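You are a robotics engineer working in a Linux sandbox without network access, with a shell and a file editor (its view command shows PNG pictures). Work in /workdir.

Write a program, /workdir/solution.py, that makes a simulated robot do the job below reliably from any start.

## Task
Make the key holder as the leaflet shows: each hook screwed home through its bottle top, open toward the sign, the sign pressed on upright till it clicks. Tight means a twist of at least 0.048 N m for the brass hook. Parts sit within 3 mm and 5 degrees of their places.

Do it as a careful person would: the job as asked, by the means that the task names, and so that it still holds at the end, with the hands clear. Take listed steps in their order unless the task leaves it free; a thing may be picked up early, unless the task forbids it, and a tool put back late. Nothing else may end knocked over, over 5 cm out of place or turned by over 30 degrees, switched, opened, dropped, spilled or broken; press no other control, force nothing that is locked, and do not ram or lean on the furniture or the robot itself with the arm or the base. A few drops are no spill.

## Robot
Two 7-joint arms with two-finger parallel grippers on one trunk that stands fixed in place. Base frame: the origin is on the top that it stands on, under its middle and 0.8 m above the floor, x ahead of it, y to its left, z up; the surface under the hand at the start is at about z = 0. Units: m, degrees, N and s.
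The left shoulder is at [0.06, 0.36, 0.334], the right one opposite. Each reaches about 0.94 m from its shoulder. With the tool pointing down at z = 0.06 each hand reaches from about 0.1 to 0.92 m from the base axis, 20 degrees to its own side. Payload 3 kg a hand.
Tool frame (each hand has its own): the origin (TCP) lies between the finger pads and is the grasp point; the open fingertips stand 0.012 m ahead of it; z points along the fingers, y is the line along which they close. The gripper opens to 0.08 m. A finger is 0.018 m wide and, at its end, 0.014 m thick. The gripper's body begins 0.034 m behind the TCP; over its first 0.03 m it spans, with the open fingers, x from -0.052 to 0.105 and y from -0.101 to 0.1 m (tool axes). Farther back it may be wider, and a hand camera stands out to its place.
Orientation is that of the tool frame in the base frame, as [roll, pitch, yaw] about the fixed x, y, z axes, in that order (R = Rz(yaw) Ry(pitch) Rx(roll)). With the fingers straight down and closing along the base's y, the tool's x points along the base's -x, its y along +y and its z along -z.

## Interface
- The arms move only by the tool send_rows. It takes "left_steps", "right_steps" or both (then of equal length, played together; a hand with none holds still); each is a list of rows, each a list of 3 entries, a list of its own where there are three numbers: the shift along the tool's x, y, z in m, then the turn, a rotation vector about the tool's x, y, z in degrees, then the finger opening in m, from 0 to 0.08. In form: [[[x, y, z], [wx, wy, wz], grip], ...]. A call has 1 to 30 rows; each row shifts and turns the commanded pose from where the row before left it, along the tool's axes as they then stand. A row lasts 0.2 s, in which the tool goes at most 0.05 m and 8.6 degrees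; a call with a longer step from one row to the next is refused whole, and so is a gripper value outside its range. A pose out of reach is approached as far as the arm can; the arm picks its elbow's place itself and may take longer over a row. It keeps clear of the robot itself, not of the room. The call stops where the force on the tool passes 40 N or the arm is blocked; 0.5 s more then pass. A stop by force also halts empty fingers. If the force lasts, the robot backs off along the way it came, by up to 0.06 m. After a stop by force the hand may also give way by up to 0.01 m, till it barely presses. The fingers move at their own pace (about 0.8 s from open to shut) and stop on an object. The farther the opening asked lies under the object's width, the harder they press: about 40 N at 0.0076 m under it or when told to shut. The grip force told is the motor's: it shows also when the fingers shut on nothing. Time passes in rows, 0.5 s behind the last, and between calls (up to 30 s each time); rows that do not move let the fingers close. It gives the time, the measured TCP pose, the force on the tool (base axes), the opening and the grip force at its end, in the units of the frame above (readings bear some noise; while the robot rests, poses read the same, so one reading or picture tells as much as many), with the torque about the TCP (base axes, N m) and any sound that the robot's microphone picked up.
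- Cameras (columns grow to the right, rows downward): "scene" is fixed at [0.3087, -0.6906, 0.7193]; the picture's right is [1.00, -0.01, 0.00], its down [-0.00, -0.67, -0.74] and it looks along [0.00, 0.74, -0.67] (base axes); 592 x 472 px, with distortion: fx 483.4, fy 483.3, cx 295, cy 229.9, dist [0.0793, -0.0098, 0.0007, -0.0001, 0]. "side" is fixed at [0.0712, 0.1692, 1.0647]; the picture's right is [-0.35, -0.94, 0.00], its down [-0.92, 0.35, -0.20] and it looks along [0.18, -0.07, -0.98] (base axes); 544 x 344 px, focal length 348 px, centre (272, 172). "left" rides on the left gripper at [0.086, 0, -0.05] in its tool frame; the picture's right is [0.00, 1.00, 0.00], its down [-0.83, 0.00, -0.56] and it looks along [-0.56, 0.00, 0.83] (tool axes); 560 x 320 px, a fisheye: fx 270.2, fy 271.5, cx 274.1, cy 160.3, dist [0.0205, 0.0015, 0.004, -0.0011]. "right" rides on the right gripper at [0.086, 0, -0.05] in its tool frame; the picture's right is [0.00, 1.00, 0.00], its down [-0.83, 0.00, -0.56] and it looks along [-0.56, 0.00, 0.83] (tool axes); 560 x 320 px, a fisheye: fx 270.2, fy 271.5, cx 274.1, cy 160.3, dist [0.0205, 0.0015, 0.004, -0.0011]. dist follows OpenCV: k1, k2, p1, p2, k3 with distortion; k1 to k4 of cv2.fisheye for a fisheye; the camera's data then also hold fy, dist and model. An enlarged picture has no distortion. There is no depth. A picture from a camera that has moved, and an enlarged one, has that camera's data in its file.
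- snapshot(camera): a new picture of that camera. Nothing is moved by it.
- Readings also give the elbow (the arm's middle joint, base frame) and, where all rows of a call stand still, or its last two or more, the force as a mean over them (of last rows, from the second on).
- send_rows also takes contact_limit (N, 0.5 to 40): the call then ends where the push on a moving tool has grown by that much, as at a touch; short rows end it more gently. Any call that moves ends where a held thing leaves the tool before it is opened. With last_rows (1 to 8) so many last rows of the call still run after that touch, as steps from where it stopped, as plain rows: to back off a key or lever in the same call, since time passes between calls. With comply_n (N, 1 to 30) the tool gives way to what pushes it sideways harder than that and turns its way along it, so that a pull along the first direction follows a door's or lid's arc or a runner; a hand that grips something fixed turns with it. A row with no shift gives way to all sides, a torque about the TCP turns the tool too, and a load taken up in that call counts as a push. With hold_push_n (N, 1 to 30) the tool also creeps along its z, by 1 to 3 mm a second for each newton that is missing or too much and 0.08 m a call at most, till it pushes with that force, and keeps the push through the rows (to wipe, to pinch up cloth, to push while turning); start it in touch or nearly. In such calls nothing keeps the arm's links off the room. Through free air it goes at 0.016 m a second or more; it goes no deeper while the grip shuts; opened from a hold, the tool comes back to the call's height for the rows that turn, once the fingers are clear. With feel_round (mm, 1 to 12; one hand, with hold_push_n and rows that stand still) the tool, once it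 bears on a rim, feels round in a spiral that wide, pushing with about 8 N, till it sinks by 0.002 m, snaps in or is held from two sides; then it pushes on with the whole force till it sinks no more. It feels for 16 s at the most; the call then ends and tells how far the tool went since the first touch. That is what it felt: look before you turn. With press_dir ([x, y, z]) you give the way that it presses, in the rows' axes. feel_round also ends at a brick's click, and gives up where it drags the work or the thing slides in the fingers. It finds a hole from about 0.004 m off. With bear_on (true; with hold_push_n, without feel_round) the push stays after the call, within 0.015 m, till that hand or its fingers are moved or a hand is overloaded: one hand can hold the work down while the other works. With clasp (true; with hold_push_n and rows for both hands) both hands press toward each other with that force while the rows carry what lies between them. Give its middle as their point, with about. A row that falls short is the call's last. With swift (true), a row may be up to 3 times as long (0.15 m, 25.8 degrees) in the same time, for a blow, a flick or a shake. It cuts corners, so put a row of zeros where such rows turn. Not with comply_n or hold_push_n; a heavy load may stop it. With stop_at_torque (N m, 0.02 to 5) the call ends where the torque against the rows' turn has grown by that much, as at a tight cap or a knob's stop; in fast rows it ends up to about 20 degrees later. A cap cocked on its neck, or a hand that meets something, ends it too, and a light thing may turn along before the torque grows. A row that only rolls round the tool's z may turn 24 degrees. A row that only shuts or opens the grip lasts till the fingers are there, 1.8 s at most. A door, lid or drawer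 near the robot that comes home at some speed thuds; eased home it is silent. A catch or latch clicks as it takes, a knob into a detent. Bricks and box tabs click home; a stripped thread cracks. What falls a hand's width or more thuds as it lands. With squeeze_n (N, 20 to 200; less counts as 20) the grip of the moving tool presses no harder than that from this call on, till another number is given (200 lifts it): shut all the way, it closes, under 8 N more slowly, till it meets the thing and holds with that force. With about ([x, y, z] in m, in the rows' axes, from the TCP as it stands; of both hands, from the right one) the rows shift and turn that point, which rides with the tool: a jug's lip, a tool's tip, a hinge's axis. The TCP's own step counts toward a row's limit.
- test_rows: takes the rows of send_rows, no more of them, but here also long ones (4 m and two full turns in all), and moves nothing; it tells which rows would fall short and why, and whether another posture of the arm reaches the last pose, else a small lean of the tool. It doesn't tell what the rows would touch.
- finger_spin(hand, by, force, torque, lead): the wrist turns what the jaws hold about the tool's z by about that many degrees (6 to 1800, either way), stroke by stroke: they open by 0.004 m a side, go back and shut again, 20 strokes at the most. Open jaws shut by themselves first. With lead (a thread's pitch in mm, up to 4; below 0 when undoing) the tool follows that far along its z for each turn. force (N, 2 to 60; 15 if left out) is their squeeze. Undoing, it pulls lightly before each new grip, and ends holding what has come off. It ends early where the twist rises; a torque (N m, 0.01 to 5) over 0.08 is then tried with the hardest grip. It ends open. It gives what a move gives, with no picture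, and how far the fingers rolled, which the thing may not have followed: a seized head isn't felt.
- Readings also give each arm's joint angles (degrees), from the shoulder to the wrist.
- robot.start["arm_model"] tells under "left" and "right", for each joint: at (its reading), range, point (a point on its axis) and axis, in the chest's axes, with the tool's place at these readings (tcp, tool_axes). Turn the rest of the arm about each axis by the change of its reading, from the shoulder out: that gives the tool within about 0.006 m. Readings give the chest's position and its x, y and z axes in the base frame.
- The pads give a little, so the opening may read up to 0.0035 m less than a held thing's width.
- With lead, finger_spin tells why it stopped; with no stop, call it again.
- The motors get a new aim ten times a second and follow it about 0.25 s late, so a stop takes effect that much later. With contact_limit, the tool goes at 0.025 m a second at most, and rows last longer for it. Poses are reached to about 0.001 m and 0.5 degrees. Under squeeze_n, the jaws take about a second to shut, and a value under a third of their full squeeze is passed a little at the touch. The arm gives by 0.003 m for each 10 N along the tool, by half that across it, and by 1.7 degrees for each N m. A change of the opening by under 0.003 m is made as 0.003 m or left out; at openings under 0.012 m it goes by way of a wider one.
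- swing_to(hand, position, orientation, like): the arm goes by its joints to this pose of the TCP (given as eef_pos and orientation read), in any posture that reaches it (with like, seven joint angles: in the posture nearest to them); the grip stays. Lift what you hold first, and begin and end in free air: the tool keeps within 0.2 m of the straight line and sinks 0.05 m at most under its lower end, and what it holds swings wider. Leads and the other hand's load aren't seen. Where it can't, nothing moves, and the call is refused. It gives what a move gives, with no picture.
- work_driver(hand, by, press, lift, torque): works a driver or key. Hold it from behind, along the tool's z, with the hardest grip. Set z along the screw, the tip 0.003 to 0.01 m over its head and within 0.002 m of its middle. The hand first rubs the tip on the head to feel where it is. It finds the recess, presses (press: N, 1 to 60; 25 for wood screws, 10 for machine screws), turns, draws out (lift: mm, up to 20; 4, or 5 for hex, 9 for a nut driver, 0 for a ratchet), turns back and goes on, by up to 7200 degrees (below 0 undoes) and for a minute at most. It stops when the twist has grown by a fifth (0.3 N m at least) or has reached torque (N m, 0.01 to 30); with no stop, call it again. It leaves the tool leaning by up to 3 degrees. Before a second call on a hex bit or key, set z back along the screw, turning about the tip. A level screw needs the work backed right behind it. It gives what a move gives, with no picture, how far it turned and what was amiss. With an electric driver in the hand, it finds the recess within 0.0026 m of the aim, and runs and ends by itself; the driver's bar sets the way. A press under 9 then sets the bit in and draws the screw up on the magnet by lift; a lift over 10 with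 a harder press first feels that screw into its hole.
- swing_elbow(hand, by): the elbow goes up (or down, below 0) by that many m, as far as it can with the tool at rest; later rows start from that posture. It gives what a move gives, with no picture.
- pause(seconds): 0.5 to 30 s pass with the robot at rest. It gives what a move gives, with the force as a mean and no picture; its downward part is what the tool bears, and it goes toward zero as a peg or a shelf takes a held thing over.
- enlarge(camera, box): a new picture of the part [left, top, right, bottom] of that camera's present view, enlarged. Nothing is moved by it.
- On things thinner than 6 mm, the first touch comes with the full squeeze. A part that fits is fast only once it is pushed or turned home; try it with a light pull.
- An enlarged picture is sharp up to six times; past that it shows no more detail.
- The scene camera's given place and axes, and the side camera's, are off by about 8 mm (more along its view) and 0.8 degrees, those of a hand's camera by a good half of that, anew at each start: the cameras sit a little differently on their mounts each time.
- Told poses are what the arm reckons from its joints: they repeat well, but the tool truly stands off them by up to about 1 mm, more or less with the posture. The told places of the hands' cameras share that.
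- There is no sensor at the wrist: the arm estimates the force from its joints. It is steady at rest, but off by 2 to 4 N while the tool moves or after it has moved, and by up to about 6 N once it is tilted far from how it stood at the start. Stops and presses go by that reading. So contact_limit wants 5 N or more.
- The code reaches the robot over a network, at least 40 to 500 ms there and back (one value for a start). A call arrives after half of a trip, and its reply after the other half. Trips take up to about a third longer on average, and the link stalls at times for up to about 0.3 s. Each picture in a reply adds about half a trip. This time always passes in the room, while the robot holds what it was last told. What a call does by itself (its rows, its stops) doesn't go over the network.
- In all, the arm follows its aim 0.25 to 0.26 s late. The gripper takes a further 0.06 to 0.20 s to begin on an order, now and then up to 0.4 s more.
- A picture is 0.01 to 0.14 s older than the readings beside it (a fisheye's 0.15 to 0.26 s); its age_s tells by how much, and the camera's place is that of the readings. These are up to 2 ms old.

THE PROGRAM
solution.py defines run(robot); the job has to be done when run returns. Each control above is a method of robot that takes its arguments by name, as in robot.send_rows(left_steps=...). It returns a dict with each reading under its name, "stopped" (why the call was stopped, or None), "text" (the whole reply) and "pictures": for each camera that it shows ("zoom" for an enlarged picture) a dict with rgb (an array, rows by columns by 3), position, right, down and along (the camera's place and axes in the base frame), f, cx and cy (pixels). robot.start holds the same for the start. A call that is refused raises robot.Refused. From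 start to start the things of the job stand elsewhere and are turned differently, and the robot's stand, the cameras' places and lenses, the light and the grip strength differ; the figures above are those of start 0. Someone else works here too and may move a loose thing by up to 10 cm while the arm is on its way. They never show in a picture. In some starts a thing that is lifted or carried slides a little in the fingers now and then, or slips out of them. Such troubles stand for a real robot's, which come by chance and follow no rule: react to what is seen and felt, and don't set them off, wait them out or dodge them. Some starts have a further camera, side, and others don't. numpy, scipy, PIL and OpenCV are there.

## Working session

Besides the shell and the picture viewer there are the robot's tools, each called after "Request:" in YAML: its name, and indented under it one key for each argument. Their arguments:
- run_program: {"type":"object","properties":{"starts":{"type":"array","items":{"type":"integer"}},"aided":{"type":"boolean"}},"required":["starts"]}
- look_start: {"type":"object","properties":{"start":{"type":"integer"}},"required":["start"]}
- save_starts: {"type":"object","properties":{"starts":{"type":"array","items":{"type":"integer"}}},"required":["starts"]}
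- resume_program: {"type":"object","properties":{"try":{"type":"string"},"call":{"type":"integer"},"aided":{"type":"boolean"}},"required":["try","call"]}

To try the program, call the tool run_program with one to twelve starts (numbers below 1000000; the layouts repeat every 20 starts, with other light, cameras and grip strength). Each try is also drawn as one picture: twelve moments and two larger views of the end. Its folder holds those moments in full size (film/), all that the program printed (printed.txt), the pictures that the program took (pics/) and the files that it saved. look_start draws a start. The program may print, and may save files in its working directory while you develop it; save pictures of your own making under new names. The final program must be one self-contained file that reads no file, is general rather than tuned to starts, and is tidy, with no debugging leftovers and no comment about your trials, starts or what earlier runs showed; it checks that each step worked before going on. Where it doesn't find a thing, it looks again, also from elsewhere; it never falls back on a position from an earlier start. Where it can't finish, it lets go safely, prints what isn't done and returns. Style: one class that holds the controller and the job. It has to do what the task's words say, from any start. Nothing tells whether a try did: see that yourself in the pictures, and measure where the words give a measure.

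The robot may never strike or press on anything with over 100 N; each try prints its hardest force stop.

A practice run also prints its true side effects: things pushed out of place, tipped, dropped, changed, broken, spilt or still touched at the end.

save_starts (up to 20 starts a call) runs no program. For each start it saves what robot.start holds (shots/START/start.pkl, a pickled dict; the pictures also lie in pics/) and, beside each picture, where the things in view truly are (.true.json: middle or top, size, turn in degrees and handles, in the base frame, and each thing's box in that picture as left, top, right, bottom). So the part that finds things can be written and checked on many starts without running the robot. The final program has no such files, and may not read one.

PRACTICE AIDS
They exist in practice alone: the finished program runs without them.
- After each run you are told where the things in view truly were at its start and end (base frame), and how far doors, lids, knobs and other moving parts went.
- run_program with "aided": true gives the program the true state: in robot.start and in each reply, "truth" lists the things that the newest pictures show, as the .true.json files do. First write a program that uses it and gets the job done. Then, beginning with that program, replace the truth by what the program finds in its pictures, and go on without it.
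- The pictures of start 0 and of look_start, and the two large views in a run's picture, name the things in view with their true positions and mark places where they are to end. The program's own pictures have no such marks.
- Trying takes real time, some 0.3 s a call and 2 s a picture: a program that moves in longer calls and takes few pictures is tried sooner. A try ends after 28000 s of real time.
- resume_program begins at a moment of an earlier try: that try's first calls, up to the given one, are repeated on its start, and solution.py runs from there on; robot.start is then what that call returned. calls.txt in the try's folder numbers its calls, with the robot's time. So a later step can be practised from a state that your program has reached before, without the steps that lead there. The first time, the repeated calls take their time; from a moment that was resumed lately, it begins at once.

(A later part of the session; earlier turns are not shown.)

```bash
cd /workdir && cat src/f_hook.py src/g_run.py; cat dev/tools.py
```

```text
    # ---- The hooks ----

    def rack_place(self, colour):
        """The frame of a hook in the rack: at the top of its loop, with x the way that it is open."""
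        return self.plaque @ self.pose((RACK_X, (2 - list(TOPS).index(colour)) * SEAT_PITCH, HOOK_RACKED))

    def hook_place(self, colour):
        """The frame of a hook that stands in its pilot hole, not yet turned."""
        return self.raised(self.seat(colour), HOOK_SET - SEAT_FLOOR)

    def hook_grip(self, hook, turn):
        """The tool's pose with the fingers either side of the top of a hook's loop."""
        return hook @ self.downward((0, 0, -0.002), turn)

    def turning_hands(self, colour):
        """For each hand that can turn a hook in a top: the cost, the hand and the turn at which its strokes begin."""
        place = self.hook_place(colour)
        ways = []
        for hand in SIDE:
            for turn in (0, 180):
                stroke = [self.hook_grip(place, turn - angle) for angle in range(-PAST_HOME, 200, 23)]
                ways.append((max(self.strain(hand, tool) for tool in stroke), hand, turn))
        return ways

    def measure_hook(self, name):
        """Looks at an upright hook under the hand. Tells whether it is there, and then notes its pose."""
        guess = self.parts[name]
        picture = self.photo(self.carry(guess, self.filled((-0.03, 0.03, -0.02, 0.02, -0.085, 0.005), 1)))
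        for shifts, turns in ((np.arange(-4.8, 4.9, 0.8), range(-9, 10, 3)), (np.arange(-3, 3.1), range(0, 360, 4))):
            pose = self.fit_hook(picture, guess, self.combinations(shifts, shifts, 0, 0, 0, turns),
                                 (3, 3, 0.7, 1, 1, 180), sunk=True)
            if pose is not None:
                self.parts[name] = self.pose(pose[:3, 3], self.heading_of(pose) * UP)
                return True
        return False

    def take_hook(self, colour):
        """Lifts a hook out of the rack with a hand that can also turn it. Returns the turn of that hand's grip."""
        name = colour + ' hook'
        grips = [(cost, hand, self.hook_grip(self.parts[name], turn), turn)
                 for cost, hand, turn in self.turning_hands(colour)]
        way = self.first_in_reach([(cost + self.strain(hand, grip), hand, [self.raised(grip, 0.035), grip], turn)
                                   for cost, hand, grip, turn in grips])
        if way is None:
            raise RuntimeError(f'no hand can get at the {name}')
        self.travel(way[2][0], 0.04)
        if not self.measure_hook(name):
            raise RuntimeError(f"the {name} doesn't show in the rack")
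        hook = self.parts[name]
        grip = self.hook_grip(hook, way[3])
        self.opening[self.hand] = 0.02
        self.settle_at(self.raised(grip, 0.018))
        if self.feel_to(grip, 0.004, enough=0.0015) > 0.003:
            self.move(self.raised(grip, 0.035), 0.02)
            raise RuntimeError(f'the fingers met something at the {name}')
        self.grip_hook(name, 40)
        self.held = (name, self.between(self.measured(self.hand), hook), self.width())
        self.move(self.raised(grip, 0.04), 0.005)
        return way[3]

    def grip_hook(self, name, squeeze):
        self.set_opening(0.0, squeeze_n=squeeze)
        if not 0.002 < self.width() < 0.006:
            self.set_opening(0.04)
            self.move(self.raised(self.aim[self.hand], 0.035), 0.02)
            raise RuntimeError(f'the fingers missed the {name}')

    def measure_held_hook(self, also):
        """Finds how the hook lies in the fingers, in a picture that also shows some other points. Returns that."""
        name, in_hand, width = self.held
        guess = self.aim[self.hand] @ in_hand
        around = self.filled((-0.03, 0.03, -0.01, 0.01, -0.105, 0.0), 1)
        picture = self.photo(np.vstack([self.carry(guess, around), also]))
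        moves = self.combinations(0, 0, range(-9, 4, 3), np.arange(-1.5, 1.6, 0.5), np.arange(-18, 18.1, 0.6), 0)
        hook = self.fit_hook(picture, picture['tool'] @ in_hand, moves, (2, 0.7, 2, 1.5, 6, 1.5))
        if hook is None:
            raise RuntimeError(f"the {name} doesn't show in the fingers")
        in_hand = self.between(picture['tool'], hook)
        flat = self.pose(turn=np.degrees(np.arctan(in_hand[1, 0] / in_hand[0, 0])) * UP)
        self.held = (name, in_hand @ flat, width)
        return picture

    def stand_hook(self, place):
        """Lowers the held hook, upright, into the hole under a place. Tells whether it went in."""
        goal = place @ np.linalg.inv(self.held[1])
        self.move(self.raised(goal, 0.032), 0.02)
        self.settle_at(self.raised(goal, 0.024))
        if self.feel_to(self.raised(goal, -0.004), 0.002, enough=0.006) < 0.008:
            return True
        self.move(self.raised(goal, 0.032), 0.005, rest=1)
        return False

    def rack_hook(self):
        """Stands the held hook in the rack again."""
        place = self.parts[self.held[0]]
        self.travel(self.raised(place, 0.04) @ np.linalg.inv(self.held[1]))
        self.measure_held_hook(place[None, :3, 3] * (1, 1, 0.3))
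        if not any(self.stand_hook(place @ self.pose(nudge)) for nudge in [(0, 0, 0), *self.ring(1.5 * MM, count=6)]):
            raise RuntimeError(f"the {self.held[0]} doesn't go back into the rack")
        self.let_go(place)

    def start_hook(self, colour):
        """Sets the held hook through its top into the pilot hole, open toward the sign, and starts its thread."""
        name, place = self.held[0], self.hook_place(colour)
        aside = self.plaque @ (0, -0.033 * np.sign(self.between(self.plaque, place)[1, 3] or 1), 0.032, 0)
        for nudge in (0, 0, 1.5, -1.5):
            self.travel(self.pose(aside[:3]) @ place @ np.linalg.inv(self.held[1]))
            picture = self.measure_held_hook(self.carry(self.seat(colour), self.ring(0.022, TOP_HEIGHT, 8)))
            top = self.fit_top(picture, colour, self.seat(colour), 0.007, 0, (3, 3, 0.3, 1, 1, 0.01), sunk=True)
            if top is None:
                self.done.discard(colour)
                raise RuntimeError(f"the {colour} top doesn't show in its seat")
            place[:2, 3] = self.carry(top, TOP_HEIGHT * UP)[:2]
            if self.stand_hook(place @ self.pose((nudge * MM, 0, 0))):
                break
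        else:
            raise RuntimeError(f"the {name} doesn't go into its hole")
        tool = self.aim[self.hand]
        self.follow([place @ self.pose(turn=-angle * UP) @ self.between(place, tool)
                     for angle in np.linspace(0, 180 + PAST_HOME, 24)[1:]])
        self.held = None
        self.parts[name] = place @ self.pose(turn=-(180 + PAST_HOME) * UP)

    def roll(self, angle):
        """Rows that roll the tool about its own axis."""
        count = int(abs(angle) // 23) + 1
        return [[[0, 0, 0], [0, 0, angle / count], self.opening[self.hand]]] * count

    def twist(self, angle):
        """Turns the gripped hook on by an angle. Tells whether it came to its stop, which forces the fingers apart.

        The torque that the arm reckons can mimic that stop, so a few degrees more are tried after each.
        """
        loose, end = self.width(), self.heading_of(self.aim[self.hand]) - angle

        def left():
            return self.wrapped(self.heading_of(self.aim[self.hand]) - end, 90)

        while left() > 1:
            if self.send(self.roll(left()), stop_at_torque=0.3):
                self.send(self.roll(min(left(), 5)))
            if self.width() > loose + 0.7 * MM:
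                return True
        return False

    def screw_home(self, name, turn):
        """Turns a started hook by half turns till it stops. Tells whether it stopped."""
        home = self.pose(self.parts[name][:3, 3], self.heading_of(self.plaque) * UP)
        end = self.hook_grip(self.raised(home, -MM), turn - 180 - PAST_HOME)
        angle = self.wrapped(self.heading_of(self.between(home, self.parts[name])) + PAST_HOME, 92)
        self.set_opening(CLEAR_OF_LOOP)
        self.settle_at(end)
        for _ in range(HALF_TURNS + 2):
            self.opening[self.hand] = CLEAR_OF_LOOP
            still = [[0, 0, 0], [0, 0, 0]]
            self.send([still + [CLEAR_OF_LOOP]] + self.rows([end]) + self.roll(-angle) + [still + [0.016]] * 2)
            self.grip_hook(name, 20)
            if self.twist(angle):
                self.parts[name] = self.raised(home, HOOK_HOME - home[2, 3] + self.plaque[2, 3])
                return True
            angle = 180
        return False

    def fix_hook(self, name):
        """One go at screwing a hook home through its top. Tells whether it is tight and seen to face the sign."""
        colour = name.split()[0]
        if self.near_seat(colour, self.parts[name]):
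            turn = self.return_to_hook(colour)
        else:
            turn = self.take_hook(colour)
            self.start_hook(colour)
        tight = self.screw_home(name, turn)
        self.set_opening(0.04)
        self.move(self.raised(self.hook_grip(self.hook_place(colour), turn - 180), 0.032), 0.02, rest=2)
        return self.measure_hook(name) and tight and abs(self.heading_of(self.between(self.plaque, self.parts[name]))) < 4

    def return_to_hook(self, colour):
        """Brings a hand back to a hook that is started. Returns the turn at which that hand's strokes begin."""
        name, place = colour + ' hook', self.hook_place(colour)
        way = self.first_in_reach([(cost, hand, [self.raised(self.hook_grip(place, turn - 180), 0.032)], turn)
                                   for cost, hand, turn in self.turning_hands(colour)])
        if way is None:
            raise RuntimeError(f'no hand can get at the {name}')
        self.travel(way[2][0], CLEAR_OF_LOOP)
        if not self.measure_hook(name):
            raise RuntimeError(f"the {name} doesn't show in its top")
        return way[3]

    # ---- The job ----

    @staticmethod
    def note(trouble):
        print(f'A step went wrong: {trouble}')

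    def free_hand(self):
        """Sets down what the hand still holds after a step went wrong."""
        if self.held and self.held[0].endswith('hook'):
            self.rack_hook()
        elif self.held:
            self.put_down()

    def attempt(self, step, *arguments):
        """One go at a step, with a free hand. Tells whether it worked."""
        try:
            self.free_hand()
            return step(*arguments)
        except (RuntimeError, self.robot.Refused) as trouble:
            self.note(trouble)
            return False

    def run(self):
        """Does the leaflet's steps in their order, going back to one that has come undone."""
        steps = {**dict.fromkeys(TOPS, self.seat_top), 'sign': self.mount_sign,
                 **{colour + ' hook': self.fix_hook for colour in TOPS}}
        goes = dict.fromkeys(steps, GOES)
        if any(self.attempt(self.survey) for _ in range(3)):
            while len(self.done) < len(steps):
                name = next(name for name in steps if name not in self.done)
                if not goes[name]:
                    break
                goes[name] -= 1
                if self.attempt(steps[name], name):
                    self.done.add(name)
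        clear = any(self.attempt(self.park) for _ in range(3))
        undone = [f'the {self.title(name)} is not in place' for name in steps if name not in self.done]
        undone += [] if clear else ['the hands are not clear']
        print('Not done: ' + '; '.join(undone) + '.' if undone else 'The key holder is made.')


def run(robot):
    KeyHolder(robot).run()
"""offline helpers: build, fake robot, drawing"""
import sys,glob,pickle,json,importlib.util,numpy as np,cv2,os
def build(dev=None,out='solution.py'):
    t=''.join(open(f).read() for f in sorted(glob.glob('/workdir/src/[a-z]_*.py')))
    if dev is not None: t+='\n\n'+dev+'\n'+open('/workdir/dev/wrap.py').read()
    open('/workdir/'+out,'w').write(t)
def module():
    build(out='tmp/main.py'); s=importlib.util.spec_from_file_location('main','/workdir/tmp/main.py'); m=importlib.util.module_from_spec(s); s.loader.exec_module(m); return m
class Fake:
    class Refused(Exception): pass
    def __init__(s,n=0): s.start=pickle.load(open(f'/workdir/shots/{n}/start.pkl','rb'))
    def test_rows(s,**k): return {'text':'every row is in reach'}
def draw(k,pic,pose,segs,im=None,col=(255,0,255),up=1):
    if im is None: im=cv2.resize(pic['rgb'][:,:,::-1],None,fx=up,fy=up,interpolation=cv2.INTER_CUBIC)
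    for a,b in segs:
        P=k.project(pic,k.carry(pose,np.linspace(a,b,max(2,int(np.linalg.norm(b-a)/0.002)))[:-1]))
        for p in (P+0.5)*up-0.5: cv2.circle(im,tuple(int(v) for v in np.round(p*16)),16,col,-1,cv2.LINE_AA,4)
    return im
def mont(ims,cols,w,out='/workdir/tmp/a.png',labels=None,flip=True):
    ims=[cv2.resize(i[::-1,::-1] if flip else i,(w,int(i.shape[0]*w/i.shape[1])),interpolation=cv2.INTER_AREA) for i in ims]
    H=max(i.shape[0] for i in ims); R=(len(ims)+cols-1)//cols; M=np.zeros((R*H,cols*w,3),np.uint8)
    for n,i in enumerate(ims):
        if labels: cv2.putText(i,labels[n],(3,14),0,0.45,(0,0,0),3); cv2.putText(i,labels[n],(3,14),0,0.45,(255,255,255),1)
        M[n//cols*H:n//cols*H+i.shape[0],n%cols*w:n%cols*w+w]=i
    cv2.imwrite(out,M)
def load(k,f):
    d=pickle.load(open(f,'rb')); p=dict(d['pic']); p['rgb']=cv2.imdecode(p.pop('png'),1); d['pic']=p
    k.hand=d['hand']; k.reading[k.hand+'_width']=d['width']; k.plaque=d['plaque']; k.parts=dict(d['parts']); k.held=d['held']; k.done=set(d.get('done',())); return d
def show(files,cols=4,w=420):
    m=module(); k=m.KeyHolder(Fake()); ims=[];lab=[]
    for f in files:
        d=load(k,f); p=d['pic']; r=d.get('res'); im=p['rgb'][:,:,::-1].copy()
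        if r is not None:
            if d['kind']=='top': im=draw(k,p,r,k.top_outline(p,r,d['args'][4] if len(d['args'])>4 else False))
            if d['kind']=='sign': im=draw(k,p,r,k.sign_outline())
            if d['kind']=='hook': im=draw(k,p,r,k.hook_outline(p,r))
            if d['kind']=='seat': im=draw(k,p,r,np.vstack([k.closed(k.ring(0.016,0.004)),k.closed(k.ring(0.0019,0,16))]))
        ims.append(im); lab.append(f.split('/')[-2][4:]+' '+f.split('/')[-1][:-4])
    mont(ims,cols,w,labels=lab)
if __name__=='__main__':
    dev=sys.argv[1] if len(sys.argv)>1 else None
    if len(sys.argv)>2:
        import base64,zlib
        dev='STATE=%r\n'%base64.b64encode(zlib.compress(open('/workdir/runs/%s/s%04d.pkl'%(sys.argv[2],int(sys.argv[3])),'rb').read())).decode()+dev
    build(dev)
```

```bash
cd /workdir && cat src/c_camera.py
```

```text
    # ---- Cameras ----

    @staticmethod
    def told_camera(picture):
        pose = np.eye(4)
        pose[:3, :3] = Rotation.from_matrix(np.c_[picture['right'], picture['down'], picture['along']]).as_matrix()
        pose[:3, 3] = picture['position']
        return pose

    def project(self, picture, points):
        x, y, z = np.moveaxis(self.carry(np.linalg.inv(picture['eye']), points), -1, 0)
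        if picture.get('model') == 'fisheye':
            aside = np.maximum(np.hypot(x, y), 1e-9)
            angle = np.arctan2(aside, z)
            scale = angle * (1 + sum(k * angle ** (2 * n + 2) for n, k in enumerate(picture['dist']))) / aside
        else:
            scale = 1 / np.maximum(z, 1e-3)
        return np.stack([picture['cx'] + picture['f'] * scale * x,
                         picture['cy'] + picture.get('fy', picture['f']) * scale * y], -1)

    @staticmethod
    def sight(picture, pixel):
        """The direction in which a pixel of an enlarged picture looks."""
        ray = picture['eye'][:3, :3] @ (pixel[0] - picture['cx'], pixel[1] - picture['cy'], picture['f'])
        return ray / np.linalg.norm(ray)

    @staticmethod
    def pixels_per_metre(picture, point):
        return picture['f'] / np.linalg.norm(point - picture['eye'][:3, 3])

    @staticmethod
    def sample(image, pixels):
        pixels = np.asarray(pixels, np.float32)
        return cv2.remap(image, pixels[..., 0], pixels[..., 1], cv2.INTER_LINEAR)

    def photo(self, points=None):
        """A picture of the working hand's camera: all its view, or the part round some points, enlarged."""
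        hand = self.hand
        if points is None:
            reply = self.robot.snapshot(camera=hand)
            picture = reply['pictures'][hand]
        else:
            eye = self.measured(hand) @ self.mount[hand] @ self.mount_error[hand]
            pixels = self.project({**self.lens[hand], 'eye': eye}, points)
            limit = np.array(self.lens[hand]['rgb'].shape[1::-1]) - 1
            side = np.clip(np.ptp(pixels, axis=0).max(), 70, limit.min())
            corner = np.clip((pixels.min(0) + pixels.max(0) - side) / 2, 0, limit - side)
            reply = self.robot.enlarge(camera=hand, box=[int(edge) for edge in (*corner, *(corner + side))])
            picture = reply['pictures']['zoom']
        self.reading.update(reply)
        return {**picture, 'eye': self.told_camera(picture) @ self.mount_error[hand], 'tool': self.measured(hand)}

    def viewpoint(self, hand, target, distance, heading, lean):
        """The pose of the tool from which its camera looks straight at a target."""
        tool = self.downward((0, 0, 0), heading, lean)
        tool[:3, 3] = target - self.carry(tool @ self.mount[hand], (0, 0, distance))
        return tool

    def plan_view(self, picture, frame, size, step):
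        """What a picture shows of a frame's xy plane, true to scale, and the place of each of its cells."""
        xs, ys = (np.arange(-round(side / 2 / step), round(side / 2 / step) + 1) * step for side in size)
        places = self.carry(frame, np.stack([*np.meshgrid(xs, ys), np.zeros((len(ys), len(xs)))], -1))
        shrink = self.pixels_per_metre(picture, frame[:3, 3]) * step
        image = cv2.GaussianBlur(picture['rgb'], (0, 0), shrink / 2) if shrink > 1.5 else picture['rgb']
        return self.sample(image, self.project(picture, places)), places

    def likeness(self, rgb, tint, leniency=0.0):
        """From 0 to 1, how well each pixel has a colour."""
        hue, leeway, least = tint
        hsv = cv2.cvtColor(rgb.astype(np.float32) / 255, cv2.COLOR_RGB2HSV)
        leeway = leeway * (1 + leniency) * (0.6 + 0.8 * hsv[..., 1])
        return (np.clip(1.5 - np.abs(self.wrapped(hsv[..., 0] - hue)) / leeway, 0, 1)
                * np.clip((hsv[..., 1] - least * (1 - leniency / 2)) / 0.15 + 0.5, 0, 1)
                * np.clip(hsv[..., 2] / 0.05 - 1, 0, 1)).astype(np.float32)

    @staticmethod
    def contrast(picture):
        """The picture in colours in which shading counts less than a change of hue."""
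        lab = cv2.cvtColor(picture['rgb'].astype(np.float32) / 255, cv2.COLOR_RGB2Lab)
        return lab * np.float32((0.6, 1, 1))

    def find_hole(self, picture, point, radius, leeway, tint):
        """The pixel of a hole with the tint all round it, within leeway of where a point shows. Else None."""
        scale = self.pixels_per_metre(picture, point)
        zoom = 4 / (radius * scale)
        half = int(leeway * scale * zoom) + 10
        steps = np.arange(-half, half + 1) / zoom
        pixels = self.project(picture, point) + np.stack(np.meshgrid(steps, steps), -1)
        image = cv2.GaussianBlur(picture['rgb'], (0, 0), 0.5 / zoom) if zoom < 0.7 else picture['rgb']
        patch = self.sample(image, pixels).astype(np.float32)
        smooth = cv2.GaussianBlur(patch, (0, 0), 1.5)
        around = np.array([np.roll(smooth, np.round(shift[1::-1]).astype(int), (0, 1))
                           for shift in self.ring(8.5, count=12)])
        brighter = np.maximum(np.linalg.norm(around, axis=3), np.linalg.norm(smooth, axis=2))
        score = np.min(np.linalg.norm(around - smooth, axis=3) / (brighter + 1), 0)
        score *= np.mean([self.likeness(shifted, tint, 1.0) for shifted in around], 0)
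        row, column = np.add(np.unravel_index(score[9:-9, 9:-9].argmax(), score[9:-9, 9:-9].shape), 9)
        if score[row, column] < 0.15:
            return None
        near, rim = np.s_[row - 7:row + 8, column - 7:column + 8], np.median(around[:, row, column], 0)
        inward = smooth[row, column] - rim
        weights = np.clip(2 * (patch[near] - rim) @ inward / (inward @ inward + 1e-6) - 0.4, 1e-6, 1)[..., None]
        return (pixels[near] * weights).sum((0, 1)) / weights.sum()

    # ---- Fitting outlines to pictures ----

    @staticmethod
    def closed(corners):
        return np.stack([corners, np.roll(corners, -1, 0)], 1)

    @staticmethod
    def dotted(pieces):
        """Points along the straight pieces of an outline, with its direction at each."""
        lengths = np.linalg.norm(pieces[:, 1] - pieces[:, 0], axis=1)
        counts = np.ceil(lengths / (2 * MM)).astype(int)
        shares = np.concatenate([(np.arange(count) + 0.5) / count for count in counts])[:, None]
        first, last = np.repeat(pieces, counts, 0).transpose(1, 0, 2)
        return first + (last - first) * shares, (last - first) / np.repeat(lengths, counts)[:, None]

    def silhouette(self, picture, pose, profile, count=48):
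        """The outline, in its own frame, of a turned part with a profile of (radius, height)."""
        points = np.vstack([self.ring(radius, height, count) for radius, height in profile])
        pixels = self.project(picture, self.carry(pose, points)).astype(np.float32)
        return self.closed(points[cv2.convexHull(pixels, returnPoints=False)[:, 0]])

    def in_view(self, picture, points):
        """Which points lie inside the picture and clear of the fingers in it."""
        pixels = self.project(picture, points)
        size = picture['rgb'].shape[1::-1]
        covered = np.zeros(size[::-1], np.uint8)
        half = self.width() / 2 - MM
        for side in (1, -1):
            for solid in ((-0.0095, 0.0095, half, half + 0.017, -0.008, FINGERTIP + MM),
                          (-0.011, 0.011, half + 0.002, half + 0.028, -0.034, -0.006)):
                corners = self.project(picture, self.carry(picture['tool'], self.filled(solid, 1) * (1, side, 1)))
                cv2.fillConvexPoly(covered, cv2.convexHull(corners.astype(np.int32)), 1)
        inside = np.clip(pixels, 3, np.subtract(size, 4))
        return np.all(inside == pixels, -1) & (covered[inside[..., 1].astype(int), inside[..., 0].astype(int)] == 0)

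    def edges(self, picture, image, points, tangents, reach):
        """Across the outline at each point, the strongest edge within reach: its pixel, normal and strength."""
        pixels = self.project(picture, points)
        along = self.project(picture, points + 0.1 * MM * tangents) - pixels
        along /= np.linalg.norm(along, axis=1, keepdims=True) + 1e-9
        normals = along[:, ::-1] * (1, -1)
        offsets = np.arange(-np.ceil(2 * reach) - 2, np.ceil(2 * reach) + 3) / 2
        across = pixels[:, None] + offsets[:, None] * normals[:, None]
        profiles = np.mean([self.sample(image, across + slide * along[:, None]) for slide in (-1.5, 0, 1.5)], 0)
        slopes = np.linalg.norm(profiles[:, 2:] - profiles[:, :-2], axis=2)
        best = (slopes * (1 - 0.4 * (offsets[1:-1] / offsets[-1]) ** 2))[:, 1:-1].argmax(1) + 1
        before, peak, after = (slopes[np.arange(len(best)), best + shift] for shift in (-1, 0, 1))
        between = np.clip((after - before) / (2 * np.maximum(2 * peak - before - after, 1e-6)), -1, 1)
        return pixels + (offsets[best + 1] + between / 2)[:, None] * normals, normals, peak

    def fit(self, picture, guess, outline, slack, reaches, start=None):
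        """The pose at which a part's outline lies on the picture's edges, and the share of it that does.

        Slack tells how far the pose may be off the guess: in mm along its axes and in degrees about them.
        """
        image = cv2.GaussianBlur(self.contrast(picture), (0, 0), 0.8)
        step = self.between(guess, guess if start is None else start)
        change, slack = np.r_[step[:3, 3] / MM, self.turn_of(step)], np.array(slack, float)
        scale = self.pixels_per_metre(picture, guess[:3, 3]) * MM
        noise = max(0.12 * scale, 0.35)

        def placed(change):
            return guess @ self.pose(change[:3] * MM, change[3:])

        for reach in reaches:
            points, tangents = self.dotted(outline(placed(change)))
            seen = self.in_view(picture, self.carry(placed(change), points))
            if seen.sum() < 0.3 * len(seen):
                return guess, 0.0
            points, tangents = points[seen], tangents[seen] @ placed(change)[:3, :3].T
            found, normals, strength = self.edges(picture, image, self.carry(placed(change), points), tangents,
                                                  reach * scale)
            trust = np.clip(strength / np.median(strength), 0, 1) * 20 / len(points)

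            def misses(change):
                return np.sum((self.project(picture, self.carry(placed(change), points)) - found) * normals, 1) / noise

            for _ in range(3):
                miss = misses(change)
                slopes = np.array([(misses(change + nudge) - miss) / 0.01 for nudge in 0.01 * np.eye(6)])
                weighted = slopes * trust / (1 + (miss / max(1.5, reach * scale / noise / 3)) ** 2)
                change = change - np.linalg.solve(weighted @ slopes.T + np.diag(slack ** -2),
                                                  weighted @ miss + change / slack ** 2)
        return placed(change), np.mean((np.abs(misses(change)) < 2) & (strength > 0.7))

    def best_of(self, picture, poses, points, tangents, walls):
        """Of many poses, the one that puts most of an outline on edges; a point counts where its wall shows."""
        scale = self.pixels_per_metre(picture, poses[0, :3, 3]) * MM
        image = cv2.GaussianBlur(self.contrast(picture), (0, 0), 0.45 * scale)
        axes = poses[:, :3, :3].transpose(0, 2, 1)
        places = points @ axes + poses[:, None, :3, 3]
        pixels = self.project(picture, places)
        along = self.project(picture, places + MM * tangents @ axes) - pixels
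        along /= np.linalg.norm(along, axis=2, keepdims=True) + 1e-9
        down, right = (self.sample(slope, pixels) * scale for slope in np.gradient(image, axis=(0, 1)))
        strength = np.linalg.norm(right * along[..., 1:] - down * along[..., :1], axis=2)
        shown = np.sum((walls @ axes) * (picture['eye'][:3, 3] - places), 2) > 0
        return poses[np.argmax(np.sum(shown * strength / (strength + 6), 1) / (shown.sum(1) + 4))]

    def top_outline(self, picture, pose, sunk):
        """The outline of a top and its hole; of one that may be sunk in a seat, without its foot."""
        outer = self.silhouette(picture, pose, TOP_PROFILE)
        if sunk:
            outer = outer[outer[..., 2].min(1) > TOP_HEIGHT / 2]
        return np.vstack([outer, self.closed(self.ring(TOP_HOLE, TOP_HEIGHT, 16))])

    def fit_top(self, picture, colour, guess, leeway, tilts, slack, sunk=False):
        """The pose of a top in an enlarged picture: first by its hole, then by its outline. None if it isn't there."""
        face = self.carry(guess, (0, 0, TOP_HEIGHT))
        hole = self.find_hole(picture, face, TOP_HOLE, leeway, TOPS[colour])
        if hole is None:
            return None
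        eye, ray = picture['eye'][:3, 3], self.sight(picture, hole)
        faces = eye + np.outer(np.linalg.norm(face - eye) + np.linspace(-leeway, leeway, 9), ray)
        turns = self.filled((-tilts, tilts, -tilts, tilts, 0, 0), 6)
        turns = np.array([guess @ self.pose(turn=turn) for turn in turns if np.linalg.norm(turn) <= tilts + 4])
        poses = np.repeat(turns, len(faces), 0)
        poses[:, :3, 3] = np.tile(faces, (len(turns), 1)) - TOP_HEIGHT * poses[:, :3, 2]
        circle = self.ring(1.0, count=32)
        rims = np.vstack([self.ring(*TOP_PROFILE[2], 32), self.ring(*TOP_PROFILE[0], 32)])
        start = self.best_of(picture, poses, rims, np.tile(np.cross(UP, circle), (2, 1)),
                             np.vstack([np.tile(UP, (32, 1)), circle * (not sunk)]))
        pose, share = self.fit(picture, guess, lambda pose: self.top_outline(picture, pose, sunk), slack,
                               (1.3, 0.9, 0.6, 0.45), start)
        return pose if share > 0.6 else None

    def fit_seat(self, picture, colour):
        """The frame of a seat's floor from an enlarged picture, or None if it doesn't show."""
        guess = self.seat(colour)
        hole = self.find_hole(picture, guess[:3, 3], PILOT_RADIUS, 0.005, TEAL)
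        if hole is None:
            return None
        eye, ray = picture['eye'][:3, 3], self.sight(picture, hole)
        guess[:3, 3] = eye + ray * (guess[2, 3] - eye[2]) / ray[2]
        outline = np.vstack([self.closed(self.ring(PILOT_RADIUS, 0.0, 24)),
                             self.closed(self.ring(SEAT_RADIUS, PLAQUE[5] - SEAT_FLOOR))])
        return self.fit(picture, guess, lambda pose: outline, (1, 1, 0.5, 0.05, 0.05, 0.01), (0.5, 0.35, 0.3))[0]

    def fit_pegs(self, picture):
        """The frame in which the sign lies on the plaque, from the two pegs in a picture. None if one doesn't show."""
        guess, places = self.sign_place(), []
        for side in (1, -1):
            foot = guess @ self.pose((side * PEG_Y, 0, 0))
            view, cells = self.plan_view(picture, self.raised(foot, 0.004), (0.026, 0.026), 0.25 * MM)
            lab = self.contrast({'rgb': view})
            brown = cv2.filter2D(lab[..., 1] - np.median(lab[..., 1]), -1, self.disc(17))[26:-26, 26:-26]
            if brown.max() < 8:
                return None
            start = foot.copy()
            start[:2, 3] = cells[26:-26, 26:-26].reshape(-1, 3)[brown.argmax(), :2]
            pose, share = self.fit(picture, start, lambda pose: self.silhouette(picture, pose, PEG_PROFILE),
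                                   (2, 2, 0.05, 0.05, 0.05, 0.01), (1.2, 0.8, 0.5))
            if share < 0.5:
                return None
            places.append(pose[:3, 3])
        eye, along = picture['eye'][:3, 3], places[0] - places[1]
        stretch = 2 * PEG_Y / np.linalg.norm(along)
        if abs(stretch - 1) > 0.03:
            return None
        return self.pose(eye + (np.mean(places, 0) - eye) * stretch, np.degrees(np.arctan2(along[1], along[0])) * UP)

    @staticmethod
    def disc(radius):
        rows, columns = np.ogrid[-radius:radius + 1, -radius:radius + 1]
        inside = (np.hypot(rows, columns) <= radius).astype(np.float32)
        return inside / inside.sum()

    def drawing(self, outlines, heading, half, step):
        """Filled outlines, turned by a heading, on a square of cells about their origin."""
        canvas = np.zeros((8 * half + 4,) * 2, np.uint8)
        turned = self.pose(turn=heading * UP)[:2, :2]
        for outline in outlines:
            cv2.fillPoly(canvas, [np.round(outline @ turned.T * 4 / step + 4 * half + 1.5).astype(np.int32)], 255)
        return cv2.resize(canvas, (2 * half + 1,) * 2, interpolation=cv2.INTER_AREA).astype(np.float32) / 255

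    def sign_outline(self):
        face = self.filled(SIGN[:4] + (SIGN[5],) * 2, 1)[[0, 1, 3, 2]]
        return np.vstack([self.closed(face)] + [self.closed(np.c_[letter, np.full(len(letter), SIGN[5])])
                                                for letter in LETTERS])

    def fit_sign(self, picture, guesses, slack):
        """The pose of the sign: first by its word, near one of the guesses, then by all its edges. Else None."""
        step, best = 0.5 * MM, (0.55, None, None)
        for guess in guesses:
            view, cells = self.plan_view(picture, guess @ self.pose((0, 0, SIGN[5])), (0.08, 0.08), step)
            for heading in np.add.outer((0, 180), np.arange(-12, 13, 4)).ravel():
                word = self.drawing(LETTERS, heading, 50, step)[22:-22]
                match = cv2.matchTemplate(-view[..., 1].astype(np.float32), word, cv2.TM_CCOEFF_NORMED)
                row, column = np.unravel_index(match.argmax(), match.shape)
                if match.max() > best[0]:
                    start = guess @ self.pose(turn=heading * UP)
                    start[:3, 3] = cells[row + 28, column + 50] - SIGN[5] * guess[:3, 2]
                    best = (match.max(), start, heading)
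        if best[1] is None:
            return None
        outline = self.sign_outline()
        pose, share = self.fit(picture, best[1], lambda pose: outline, slack, (1.5, 1.2, 1.0, 0.8, 0.6))
        return pose if share > 0.6 else None

    def hook_outline(self, picture, pose):
        """The edges of a hook, in its own frame, that the wire itself doesn't hide from the camera."""
        eye = self.carry(np.linalg.inv(pose), picture['eye'][:3, 3])
        wire = np.vstack([np.linspace(first, last, int(np.linalg.norm(last - first) / (2 * MM)) + 1, endpoint=False)
                          for first, last in zip(WIRE, WIRE[1:])] + [WIRE[-1:]])
        pieces = self.closed(wire)[:-1]
        aside = np.cross(pieces[:, 1] - pieces[:, 0], pieces[:, 0] - eye)[:, None]
        aside *= WIRE_RADIUS / (np.linalg.norm(aside, axis=2, keepdims=True) + 1e-12)
        thread = self.silhouette(picture, pose, THREAD_PROFILE, 8)
        pieces = np.vstack([pieces + aside, pieces - aside, self.silhouette(picture, pose, COLLAR_PROFILE, 24),
                            thread[thread[..., 2].min(1) < THREAD_PROFILE[0][1]]])
        rays = pieces.mean(1) - eye
        lengths = np.linalg.norm(rays, axis=1, keepdims=True)
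        along = rays / lengths @ (wire - eye).T
        hidden = (along < lengths - 3 * MM) & (np.sum((wire - eye) ** 2, 1) - along ** 2 < (0.8 * WIRE_RADIUS) ** 2)
        return pieces[~hidden.any(1)]

    def fit_hook(self, picture, guess, moves, slack, sunk=False):
        """The pose of a hook: first the best of some moves from the guess, then by all its edges. Else None."""
        def outline(pose):
            pieces = self.hook_outline(picture, pose)
            return pieces[pieces[..., 2].min(1) > THREAD_PROFILE[0][1] + MM] if sunk else pieces

        points, tangents = self.dotted(outline(guess))
        toward = self.carry(np.linalg.inv(guess), picture['eye'][:3, 3]) - points
        poses = np.array([guess @ self.pose(move[:3] * MM, move[3:]) for move in moves])
        start = self.best_of(picture, poses, points, tangents, toward)
        pose, share = self.fit(picture, guess, outline, slack, (1.0, 0.8, 0.6, 0.45), start)
        return pose if share > 0.55 else None
```

```bash
cd /workdir && cat src/d_find.py; cat dev/wrap.py; cat dev/lg.sh; cat tmp/t16.py; ls runs | tail -12
```

```text
    # ---- Finding the work ----

    def seat(self, colour):
        return self.plaque @ self.pose((SEAT_X, (2 - list(TOPS).index(colour)) * SEAT_PITCH, SEAT_FLOOR))

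    def sign_place(self):
        return self.plaque @ self.pose((SIGN_X, 0, PLAQUE[5]), -90 * UP)

    def place_of(self, name):
        return self.seat(name) if name in TOPS else self.sign_place()

    def loose(self):
        return [name for name in (*TOPS, 'sign') if name not in self.done]

    @staticmethod
    def title(name):
        return name + ' top' if name in TOPS else name

    def spot_plaque(self, picture):
        """The frame of the plaque, if a picture shows all of it."""
        step = 2 * MM
        view, cells = self.plan_view(picture, self.pose((0.4, 0, PLAQUE[5])), (0.7, 1.4), step)
        teal = cv2.morphologyEx((self.likeness(view, TEAL) > 0.5).astype(np.uint8), cv2.MORPH_OPEN, np.ones((5, 5)))
        for blob in cv2.findContours(teal, cv2.RETR_EXTERNAL, cv2.CHAIN_APPROX_SIMPLE)[0]:
            (column, row), sides, angle = cv2.minAreaRect(blob)
            if np.allclose(np.sort(sides) * step, (2 * PLAQUE[1], 2 * PLAQUE[3]), atol=0.02):
                heading = (angle + 90 * (sides[0] > sides[1]) + 90) % 180 - 90
                return self.pose(cells[0, 0] * (1, 1, 0) + (column * step, row * step, 0), heading * UP)
        return None

    def overview(self, hand, point):
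        """A picture straight down from high over a point of the table."""
        self.use(hand)
        self.travel(self.viewpoint(hand, np.r_[point, 0.0], 0.42, 180, 34), 0.08)
        return self.photo()

    def survey(self):
        """Finds the plaque, trues up both hand cameras on it and notes where the parts lie."""
        for hand in SIDE:
            self.hand = hand
            self.move(self.raised(self.aim[hand], max(0.0, PARK_HEIGHT - self.aim[hand][2, 3])))
            self.park()
        for point in ((0.33, 0.12), (0.33, -0.05), (0.33, 0.3), (0.45, 0.0)):
            picture = self.overview('left', point)
            self.plaque = self.spot_plaque(picture)
            if self.plaque is not None:
                break
        else:
            raise RuntimeError('the plaque is nowhere in sight')
        self.parts = {colour + ' hook': self.rack_place(colour) for colour in TOPS}
        self.calibrate(picture)
        self.calibrate(self.overview('right', self.carry(self.plaque, (0.03, -0.15, 0))[:2]))
        self.parts.update({colour + ' hook': self.rack_place(colour) for colour in TOPS})
        return True

    def calibrate(self, overview):
        """Finds how the hand's camera truly sits from views of the pilot holes, then reads its overview."""
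        hand, side, pictures = self.hand, SIDE[self.hand], []
        for along, heading, lean in ((-0.03, 180, 30), (-0.07, 180, 0), (-0.03, 180 - 80 * side, 0),
                                     (-0.01, 180 - 160 * side, 0)):
            target = self.carry(self.plaque, (SEAT_X, along * side, SEAT_FLOOR))
            self.travel(self.viewpoint(hand, target, 0.23, self.heading_of(self.plaque) + heading, lean))
            pictures.append(self.photo())
        holes = np.array([self.between(self.plaque, self.seat(colour))[:3, 3] for colour in TOPS])
        plaque, change = self.plaque, np.zeros(10)

        def trued(change):
            error = self.pose(change[:3] * MM, change[3:6])
            return ([{**picture, 'eye': self.told_camera(picture) @ error} for picture in pictures], error,
                    plaque @ self.pose(change[6:9] * MM, change[9] * UP))

        def misses(change):
            views, _, frame = trued(change)
            return np.concatenate([self.project(views[view], self.carry(frame, hole)) - pixel
                                   for view, hole, pixel in seen] + [0.2 * change / (5, 5, 5, 1, 1, 1, 9, 9, 0.7, 3)])

        for leeway in (0.013, 0.004):
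            views, _, frame = trued(change)
            seen = [(view, hole, self.find_hole(views[view], point, PILOT_RADIUS, leeway, TEAL))
                    for view in range(len(views)) for hole, point in zip(holes, self.carry(frame, holes))
                    if self.in_view(views[view], point)]
            seen = [sighting for sighting in seen if sighting[2] is not None]
            change = least_squares(misses, change, loss='soft_l1', f_scale=0.4).x
        if len(seen) < 9 or np.median(np.abs(misses(change))) > 0.5:
            raise RuntimeError("the plaque's seats don't show")
        _, self.mount_error[hand], self.plaque = trued(change)
        self.notice({**overview, 'eye': self.told_camera(overview) @ self.mount_error[hand]}, self.loose())

    def resting(self, name, point, heading=0.0):
        """The pose in which a part whose middle is over a point most likely lies."""
        x, y, _ = self.carry(np.linalg.inv(self.plaque), point)
        over = np.array([x - np.clip(x, *BOARD[:2]), y - np.clip(y, *BOARD[2:4]), 0.0])
        beyond = np.linalg.norm(over)
        if 0 < beyond < 0.013 and name in TOPS:
            middle = self.pose((x, y, 0.012), 30 * np.cross(UP, over / beyond))
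            return self.plaque @ middle @ self.pose((0, 0, -TOP_HEIGHT / 2))
        on_plaque = abs(x) < PLAQUE[1] and abs(y) < PLAQUE[3]
        height = PLAQUE[5] if on_plaque else BOARD[5] if beyond < 0.005 else 0.0
        return self.plaque @ self.pose((x, y, height), (heading - self.heading_of(self.plaque)) * UP)

    def spot_top(self, view, cells, colour, step):
        """How well a plan view shows a round patch of a top's colour that stands out all round, and at which cell."""
        patch = cv2.filter2D(view.astype(np.float32), -1, self.disc(round(0.012 / step)))
        tinted = cv2.filter2D(self.likeness(view, TOPS[colour]), -1, self.disc(round(0.013 / step)))
        inside, smooth = self.contrast({'rgb': patch}), cv2.GaussianBlur(self.contrast({'rgb': view}), (0, 0), 1)
        steps = [np.linalg.norm(np.roll(smooth, np.round(shift[:2]).astype(int), (0, 1)) - inside, axis=2)
                 for shift in self.ring(0.025 / step, count=16)]
        score = tinted * self.likeness(patch, TOPS[colour]) * np.tanh(np.sort(steps, 0)[1:5].mean(0) / 25)
        return score.max(), cells.reshape(-1, 3)[score.argmax()], 0.0

    def spot_sign(self, view, cells, step):
        """How well a plan view shows a white bar with a dark word between its ends, at which cell and heading."""
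        lab, side = self.contrast({'rgb': view}), max(view.shape) + 40
        brightest = np.percentile(lab[..., 0], 99)
        best = (0.0, None, 0.0)
        for heading in range(0, 180, 6):
            turn = cv2.getRotationMatrix2D((view.shape[1] / 2, view.shape[0] / 2), heading, 1)
            turn[:, 2] += (side - np.array(view.shape[1::-1])) / 2
            turned = cv2.warpAffine(lab, turn, (side, side))

            def patch(x, y, length, width):
                mean = cv2.blur(turned, (round(length / step), round(width / step)))
                return np.roll(mean, (-round(y / step), -round(x / step)), (0, 1))

            ends = np.array([patch(x, 0, 0.03, 0.018) for x in (-0.04, 0.04)])
            around = np.array([patch(0, y, 0.1, 0.01) for y in (-0.03, 0.03)]
                              + [patch(x, 0, 0.01, 0.022) for x in (-0.075, 0.075)])
            light = ends[..., 0].min(0)
            score = (np.clip(2.5 * light / brightest - 1, 0, 1)
                     * np.clip(2 - np.hypot(ends[..., 1], ends[..., 2]).max(0) / 12, 0, 1)
                     * np.tanh(np.linalg.norm(around - ends.mean(0), axis=3).min(0) / 10)
                     * np.tanh((light - patch(0, 0, 0.038, 0.018)[..., 0]) / 8))
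            if score.max() > best[0]:
                row, column = np.unravel_index(score.argmax(), score.shape)
                shift = np.r_[cv2.invertAffineTransform(turn) @ (column, row, 1) * step, 0]
                best = (score.max(), cells[0, 0] + self.plaque[:3, :3] @ shift, heading + self.heading_of(self.plaque))
        return best

    def notice(self, picture, names):
        """Notes where a wide picture shows some parts. Returns the names of those that it shows."""
        step, height, shown = 2 * MM, 0.018, []
        view, cells = self.plan_view(picture, self.plaque @ self.pose((0.025, 0, height)), (0.48, 0.94), step)
        eye = picture['eye'][:3, 3]
        view[(np.linalg.norm(cells - eye, axis=2) > 2.4 * eye[2]) | ~self.in_view(picture, cells)] = 0
        for name in names:
            score, point, heading = (self.spot_top(view, cells, name, step) if name in TOPS
                                     else self.spot_sign(view, cells, step))
            if score < 0.42:
                continue
            face = self.resting(name, point)[2, 3] + (0.008 if name in TOPS else SIGN[5])
            pose = self.resting(name, eye + (point - eye) * (eye[2] - face) / (eye[2] - point[2]), heading)
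            known = self.parts.get(name)
            doubt = 0.01 + 0.006 * np.linalg.norm((point - eye)[:2]) / eye[2]
            if known is None or (np.linalg.norm((pose - known)[:2, 3]) > doubt and self.in_view(picture, known[:3, 3])):
                self.parts[name] = pose
            if np.linalg.norm((pose - self.parts[name])[:2, 3]) <= doubt:
                shown.append(name)
        return shown

    def search(self, name):
        """Looks for a part from several places, until it shows; after a vain look it begins at another one."""
        self.parts.pop(name, None)
        side = SIDE[self.hand or 'left']
        places = np.array([(0.03, 0.1), (0.03, 0.3), (0.12, 0.0), (0.03, -0.1), (0.03, -0.3), (-0.03, 0.0)])
        for x, y in np.roll(places, -len(self.vain_views), 0):
            hand = 'left' if (y or 1) * side > 0 else 'right'
            picture = self.overview(hand, self.carry(self.plaque, (x, y * side, 0))[:2])
            if name in self.notice(picture, self.loose()):
                return
        raise RuntimeError(f'the {self.title(name)} is nowhere in sight')

    def near_seat(self, colour, pose):
        return np.linalg.norm((pose - self.seat(colour))[:2, 3]) < 0.012

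    def measure(self, name):
        """Looks closely at a part from where the hand is. Tells whether its pose is now known well."""
        before = self.parts[name]
        wide = self.photo()
        self.notice(wide, [other for other in self.loose() if other in TOPS])
        guess = self.parts[name]
        if np.linalg.norm((guess - before)[:2, 3]) > 0.025:
            return False
        if name in TOPS:
            picture = self.photo(self.carry(guess, self.ring(0.03, TOP_HEIGHT / 2, 8)))
            pose = self.fit_top(picture, name, guess, 0.012, 42, (20, 20, 5, 30, 30, 0.01), self.near_seat(name, guess))
        else:
            pose = self.fit_sign(wide, [guess], (5, 5, 3, 15, 5, 5))
        if pose is not None:
            self.parts[name] = pose
        return pose is not None

# ---------------- dev wrapper (not part of the final file) ----------------
import pickle, time, traceback
_Base = KeyHolder
np.set_printoptions(suppress=True)
class Dev(_Base):
    n = 0
    truth = {}; told = 0
    def log(s, *a):
        t = ' '.join(['[%.0f]' % s.reading['clock']] + [str(x) for x in a])
        for x, y in (("{'stop_at_torque': 0.3}", 'T'), ("{'contact_limit': 8}", 'C'), ('array', ''), ('np.float64', ''), ('stopped in row', 'STOP')): t = t.replace(x, y)
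        open('log.txt', 'a').write(t.split(' hand): the force on the tool changed')[0].split(' hand): the torque grew')[0] + '\n')
        if ('TROUBLE' in t or 'MOVED' in t) and Dev.told < 6: Dev.told += 1; print(t[:160], flush=True)
    def keep(s, kind, picture, **kw):
        Dev.n += 1
        pic = {k: v for k, v in picture.items() if k != 'rgb'}
        pic['png'] = cv2.imencode('.png', picture['rgb'])[1]
        pickle.dump(dict(kind=kind, pic=pic, hand=s.hand, width=s.width(), plaque=s.plaque, parts=dict(s.parts), held=s.held,
                         done=set(s.done), err=s.mount_error[s.hand], truth=s.reading.get('truth'), **kw), open('d%03d_%s.pkl' % (Dev.n, kind), 'wb'))
        return Dev.n
    def true(s, name, near=None):
        key = {'sign': 'white sign'}.get(name, 'drilled %s top' % name if name in TOPS else 'hook' if 'hook' in name else name)
        c = [t for t in s.reading.get('truth') or [] if key in t['name'] and 'centre' in t]
        if near is not None: c.sort(key=lambda t: np.linalg.norm(np.array(t['centre'][:2]) - near[:2]))
        return c[0] if c else None
    def cmp(s, name, pose):
        if pose is None: return 'NONE truth %s' % ((s.true(name) or {}).get('centre'),)
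        c = s.carry(pose, (0, 0, 0.006 if name in TOPS else 0.007)); t = s.true(name)
        out = '%s tilt %.1f' % (np.round(c * 1e3, 1), s.tilt_of(pose)) + (' yaw %.1f' % s.heading_of(pose) if name == 'sign' else '')
        if t: out += ' err %s ttilt %s' % (np.round((c - t['centre']) * 1e3, 1), t['tilt']) + (' tyaw %s' % t['yaw'] if name == 'sign' else '')
        return out
    def photo(s, points=None):
        a = s.measured(s.hand); p = super().photo(points); d = np.linalg.norm((p['tool'] - a)[:3, 3])
        if d > 0.0005: s.log('  drift at photo %.1f mm' % (d * 1e3))
        return p
    def fit(s, *a, **k):
        r = super().fit(*a, **k); s.share = r[1]; return r
    def fit_top(s, picture, colour, *a, **k):
        s.share = -1; r = super().fit_top(picture, colour, *a, **k); n = s.keep('top', picture, colour=colour, args=a, kw=k, res=r)
        s.log(' #%d top' % n, colour, 'held' if s.held else '', s.cmp(colour, r), 'share %.2f' % s.share,
              ('slid %s' % np.round(s.between(a[0], r)[:3, 3] * 1e3, 1)) if s.held and r is not None else ''); return r
    def fit_seat(s, picture, colour):
        r = super().fit_seat(picture, colour); s.keep('seat', picture, colour=colour, res=r)
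        s.log('  seat', None if r is None else np.round((r - s.seat(colour))[:3, 3] * 1e3, 1), 'share %.2f' % s.share); return r
    def fit_sign(s, picture, *a):
        s.share = -1; r = super().fit_sign(picture, *a); n = s.keep('sign', picture, args=a, res=r)
        s.log(' #%d sign' % n, 'held' if s.held else '', s.cmp('sign', r), 'share %.2f' % s.share); return r
    def fit_pegs(s, picture):
        r = super().fit_pegs(picture); n = s.keep('pegs', picture, res=r)
        s.log(' #%d pegs' % n, None if r is None else (np.round((r - s.sign_place())[:3, 3] * 1e3, 1), round(s.heading_of(r), 2))); return r
    def notice(s, picture, names):
        b = dict(s.parts); s.keep('wide', picture); r = super().notice(picture, names)
        ch = [n for n in s.parts if n not in b or s.parts[n] is not b[n]]
        for n in ch: s.log('  noticed', n, s.cmp(n, s.parts[n]))
        return r
    def calibrate(s, o):
        super().calibrate(o); e = s.mount_error[s.hand]; t = s.true('plaque')
        s.log('cal', s.hand, np.round(e[:3, 3] * 1e3, 1), np.round(s.turn_of(e), 2), 'plaque', np.round(s.plaque[:3, 3] * 1e3, 1), round(s.heading_of(s.plaque), 2))
    def first_in_reach(s, options):
        s.refused = []; r = super().first_in_reach(options)
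        if s.refused or r is None: s.log('  refused %d of %d' % (len(s.refused), len(options)), s.refused[:2], 'FAILED' if r is None else '')
        return r
    def reaches(s, poses):
        ok = super().reaches(poses)
        if not ok: s.refused.append('%s %s t%.0f %s' % (s.hand[0], np.round(poses[-1][:3, 3], 3), s.tilt_of(poses[-1]), np.round(s.wrist(s.hand, poses[-1]), 2)))
        return ok
    def send(s, rows, **o):
        goal = s.aim[s.hand]
        for a, b, _ in rows: goal = goal @ s.pose(a, b)
        try: return super().send(rows, **o)
        finally:
            r = s.reading; m = s.measured(s.hand); h = s.hand
            ex = [l for l in r['text'].split('\n') if not l.startswith(('left_', 'right_', 'chest', 'clock', 'left joints', 'right joints'))]
            if VERBOSE or r['stopped'] or 'out of reach' in r['text'] or 'heard' in r['text'] or 'contact_limit' in o or 'stop_at_torque' in o:
                s.log('   ', h[0], len(rows), o or '', 'at', np.round(m[:3, 3] * 1e3, 1), 'off', np.round((m - goal)[:3, 3] * 1e3, 1), 'F', r[h + '_wrist_force'], 'w', r[h + '_width'], 'Tz', r[h + '_torque'][2], 'hd %.1f' % s.heading_of(m), ' '.join(ex)[:200])
            s.reading.pop('heard', None); s.watch()
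    def attempt(s, step, *a, **k):
        s.dump(); s.log('==', step.__name__, *a, 'call', Counted.calls); r = super().attempt(step, *a, **k); s.log('== ->', r); return r
    seen = {}
    def watch(s):
        for t in s.reading.get('truth') or []:
            if 'centre' in t and ('drilled' in t['name'] or 'sign' in t['name']):
                n = t['name'].split()[1]; c = np.array(t['centre']); b = Dev.seen.get(n); Dev.seen[n] = c
                if s.held and s.held[0] == n: Dev.seen[n] = None
                elif b is not None and np.linalg.norm(c - b) > 0.004: s.log('  MOVED', n, b, c, t['tilt'])
    def dump(s):
        st = {k: v for k, v in s.__dict__.items() if k not in ('robot', 'survey')}; st['calls'] = Counted.calls
        st['reading'] = {k: v for k, v in s.reading.items() if k not in ('pictures', 'arm_model')}
        st['lens'] = {h: {**l, 'rgb': np.zeros_like(l['rgb'])} for h, l in s.lens.items()}
        pickle.dump(st, open('s%04d.pkl' % Counted.calls, 'wb'))
    def put_down(s): s.log(' put down'); return super().put_down()
    def slide_free(s, n): s.log(' slide free', n); return super().slide_free(n)
    def search(s, n): s.log(' search', n); return super().search(n)
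    def pick_up(s, n, *a):
        super().pick_up(n, *a)
        s.log(' picked', n, s.hand, 'tilt %.0f lean %.0f' % (s.tilt_of(s.aim[s.hand]), s.tilt_of(s.held[1])), 'heading %.0f' % s.heading_of(s.aim[s.hand]), 'w', s.width())
    def note(s, t):
        s.log('TROUBLE', repr(t))
        if not isinstance(t, RuntimeError): s.log(traceback.format_exc())
    def fit_hook(s, picture, guess, moves, slack, sunk=False):
        s.share = -1; r = super().fit_hook(picture, guess, moves, slack, sunk); n = s.keep('hook', picture, args=(guess, moves, slack, sunk), res=r)
        t = s.true('x hook', guess[:3, 3]); d = None if r is None else s.between(guess, r)
        s.log(' #%d hook' % n, 'held' if s.held else '', None if r is None else (np.round(d[:3, 3] * 1e3, 1), np.round(s.turn_of(d), 1), 'tip', np.round(s.carry(r, HOOK_TIP) * 1e3, 1), 'yaw %.1f' % s.heading_of(r)), 'share %.2f' % s.share, t and (t['centre'], t['yaw'], t['tilt'])); return r
    def fix_hook(s, c):
        return super().fix_hook(c) if c.split()[0] in HOOKS else True

class Counted:
    calls = 0
    def __init__(s, robot): s.r = robot; s.start = robot.start; s.Refused = robot.Refused
    def __getattr__(s, n):
        def f(**k):
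            Counted.calls += 1
            return getattr(s.r, n)(**k)
        return f

def run(robot):
    robot = Counted(robot)
    if 'STATE' in globals():
        import base64, zlib
        k = Dev.__new__(Dev); st = pickle.loads(zlib.decompress(base64.b64decode(STATE))); Counted.calls = st.pop('calls'); k.__dict__.update(st); k.robot = robot
        k.reading.update(robot.start); k.survey = lambda: True
    else:
        k = Dev(robot)
    if 'SCRIPT' in globals(): return SCRIPT(k)
    k.run()
#!/bin/bash
# lg.sh run [from-time] [to-time]: short log
awk -v a=${2:-0} -v b=${3:-99999} '{t=substr($1,2)+0; if ($1 !~ /^\[/ || (t>=a && t<=b)) print}' /workdir/runs/$1/log.txt | grep -v "^\[[0-9]*\]     [lr] " | grep -v "noticed\|  seat " | cut -c1-${W:-170}
import sys; sys.path.insert(0,'/workdir/dev')
from tools import *
m=module(); k=m.KeyHolder(Fake(11)); ims=[];lab=[]
def box(s):
    c=k.filled(s,9); return np.array([(a,b) for i,a in enumerate(c) for b in c[i+1:] if (np.abs(a-b)>1e-9).sum()==1])
for f in ('023_start31/d026_top','023_start31/d028_top','023_start31/d025_wide','023_start31/d027_wide'):
    d=load(k,'runs/'+f+'.pkl'); p=d['pic']; im=None
    up=1 if 'top' in f else 2
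    for s in m.FITTINGS+[m.BOARD,m.PLAQUE]:
        segs=[(a,b) for a,b in box(s)]
        im=draw(k,p,k.plaque,segs,im,up=up)
    ims.append(im); lab.append(f)
mont(ims,2,760,labels=lab)
020_start16
020_start4
020_start6
021_start6
022_start11
022_start12
022_start16
022_start2
023_start23
023_start28
023_start31
023_start32
```

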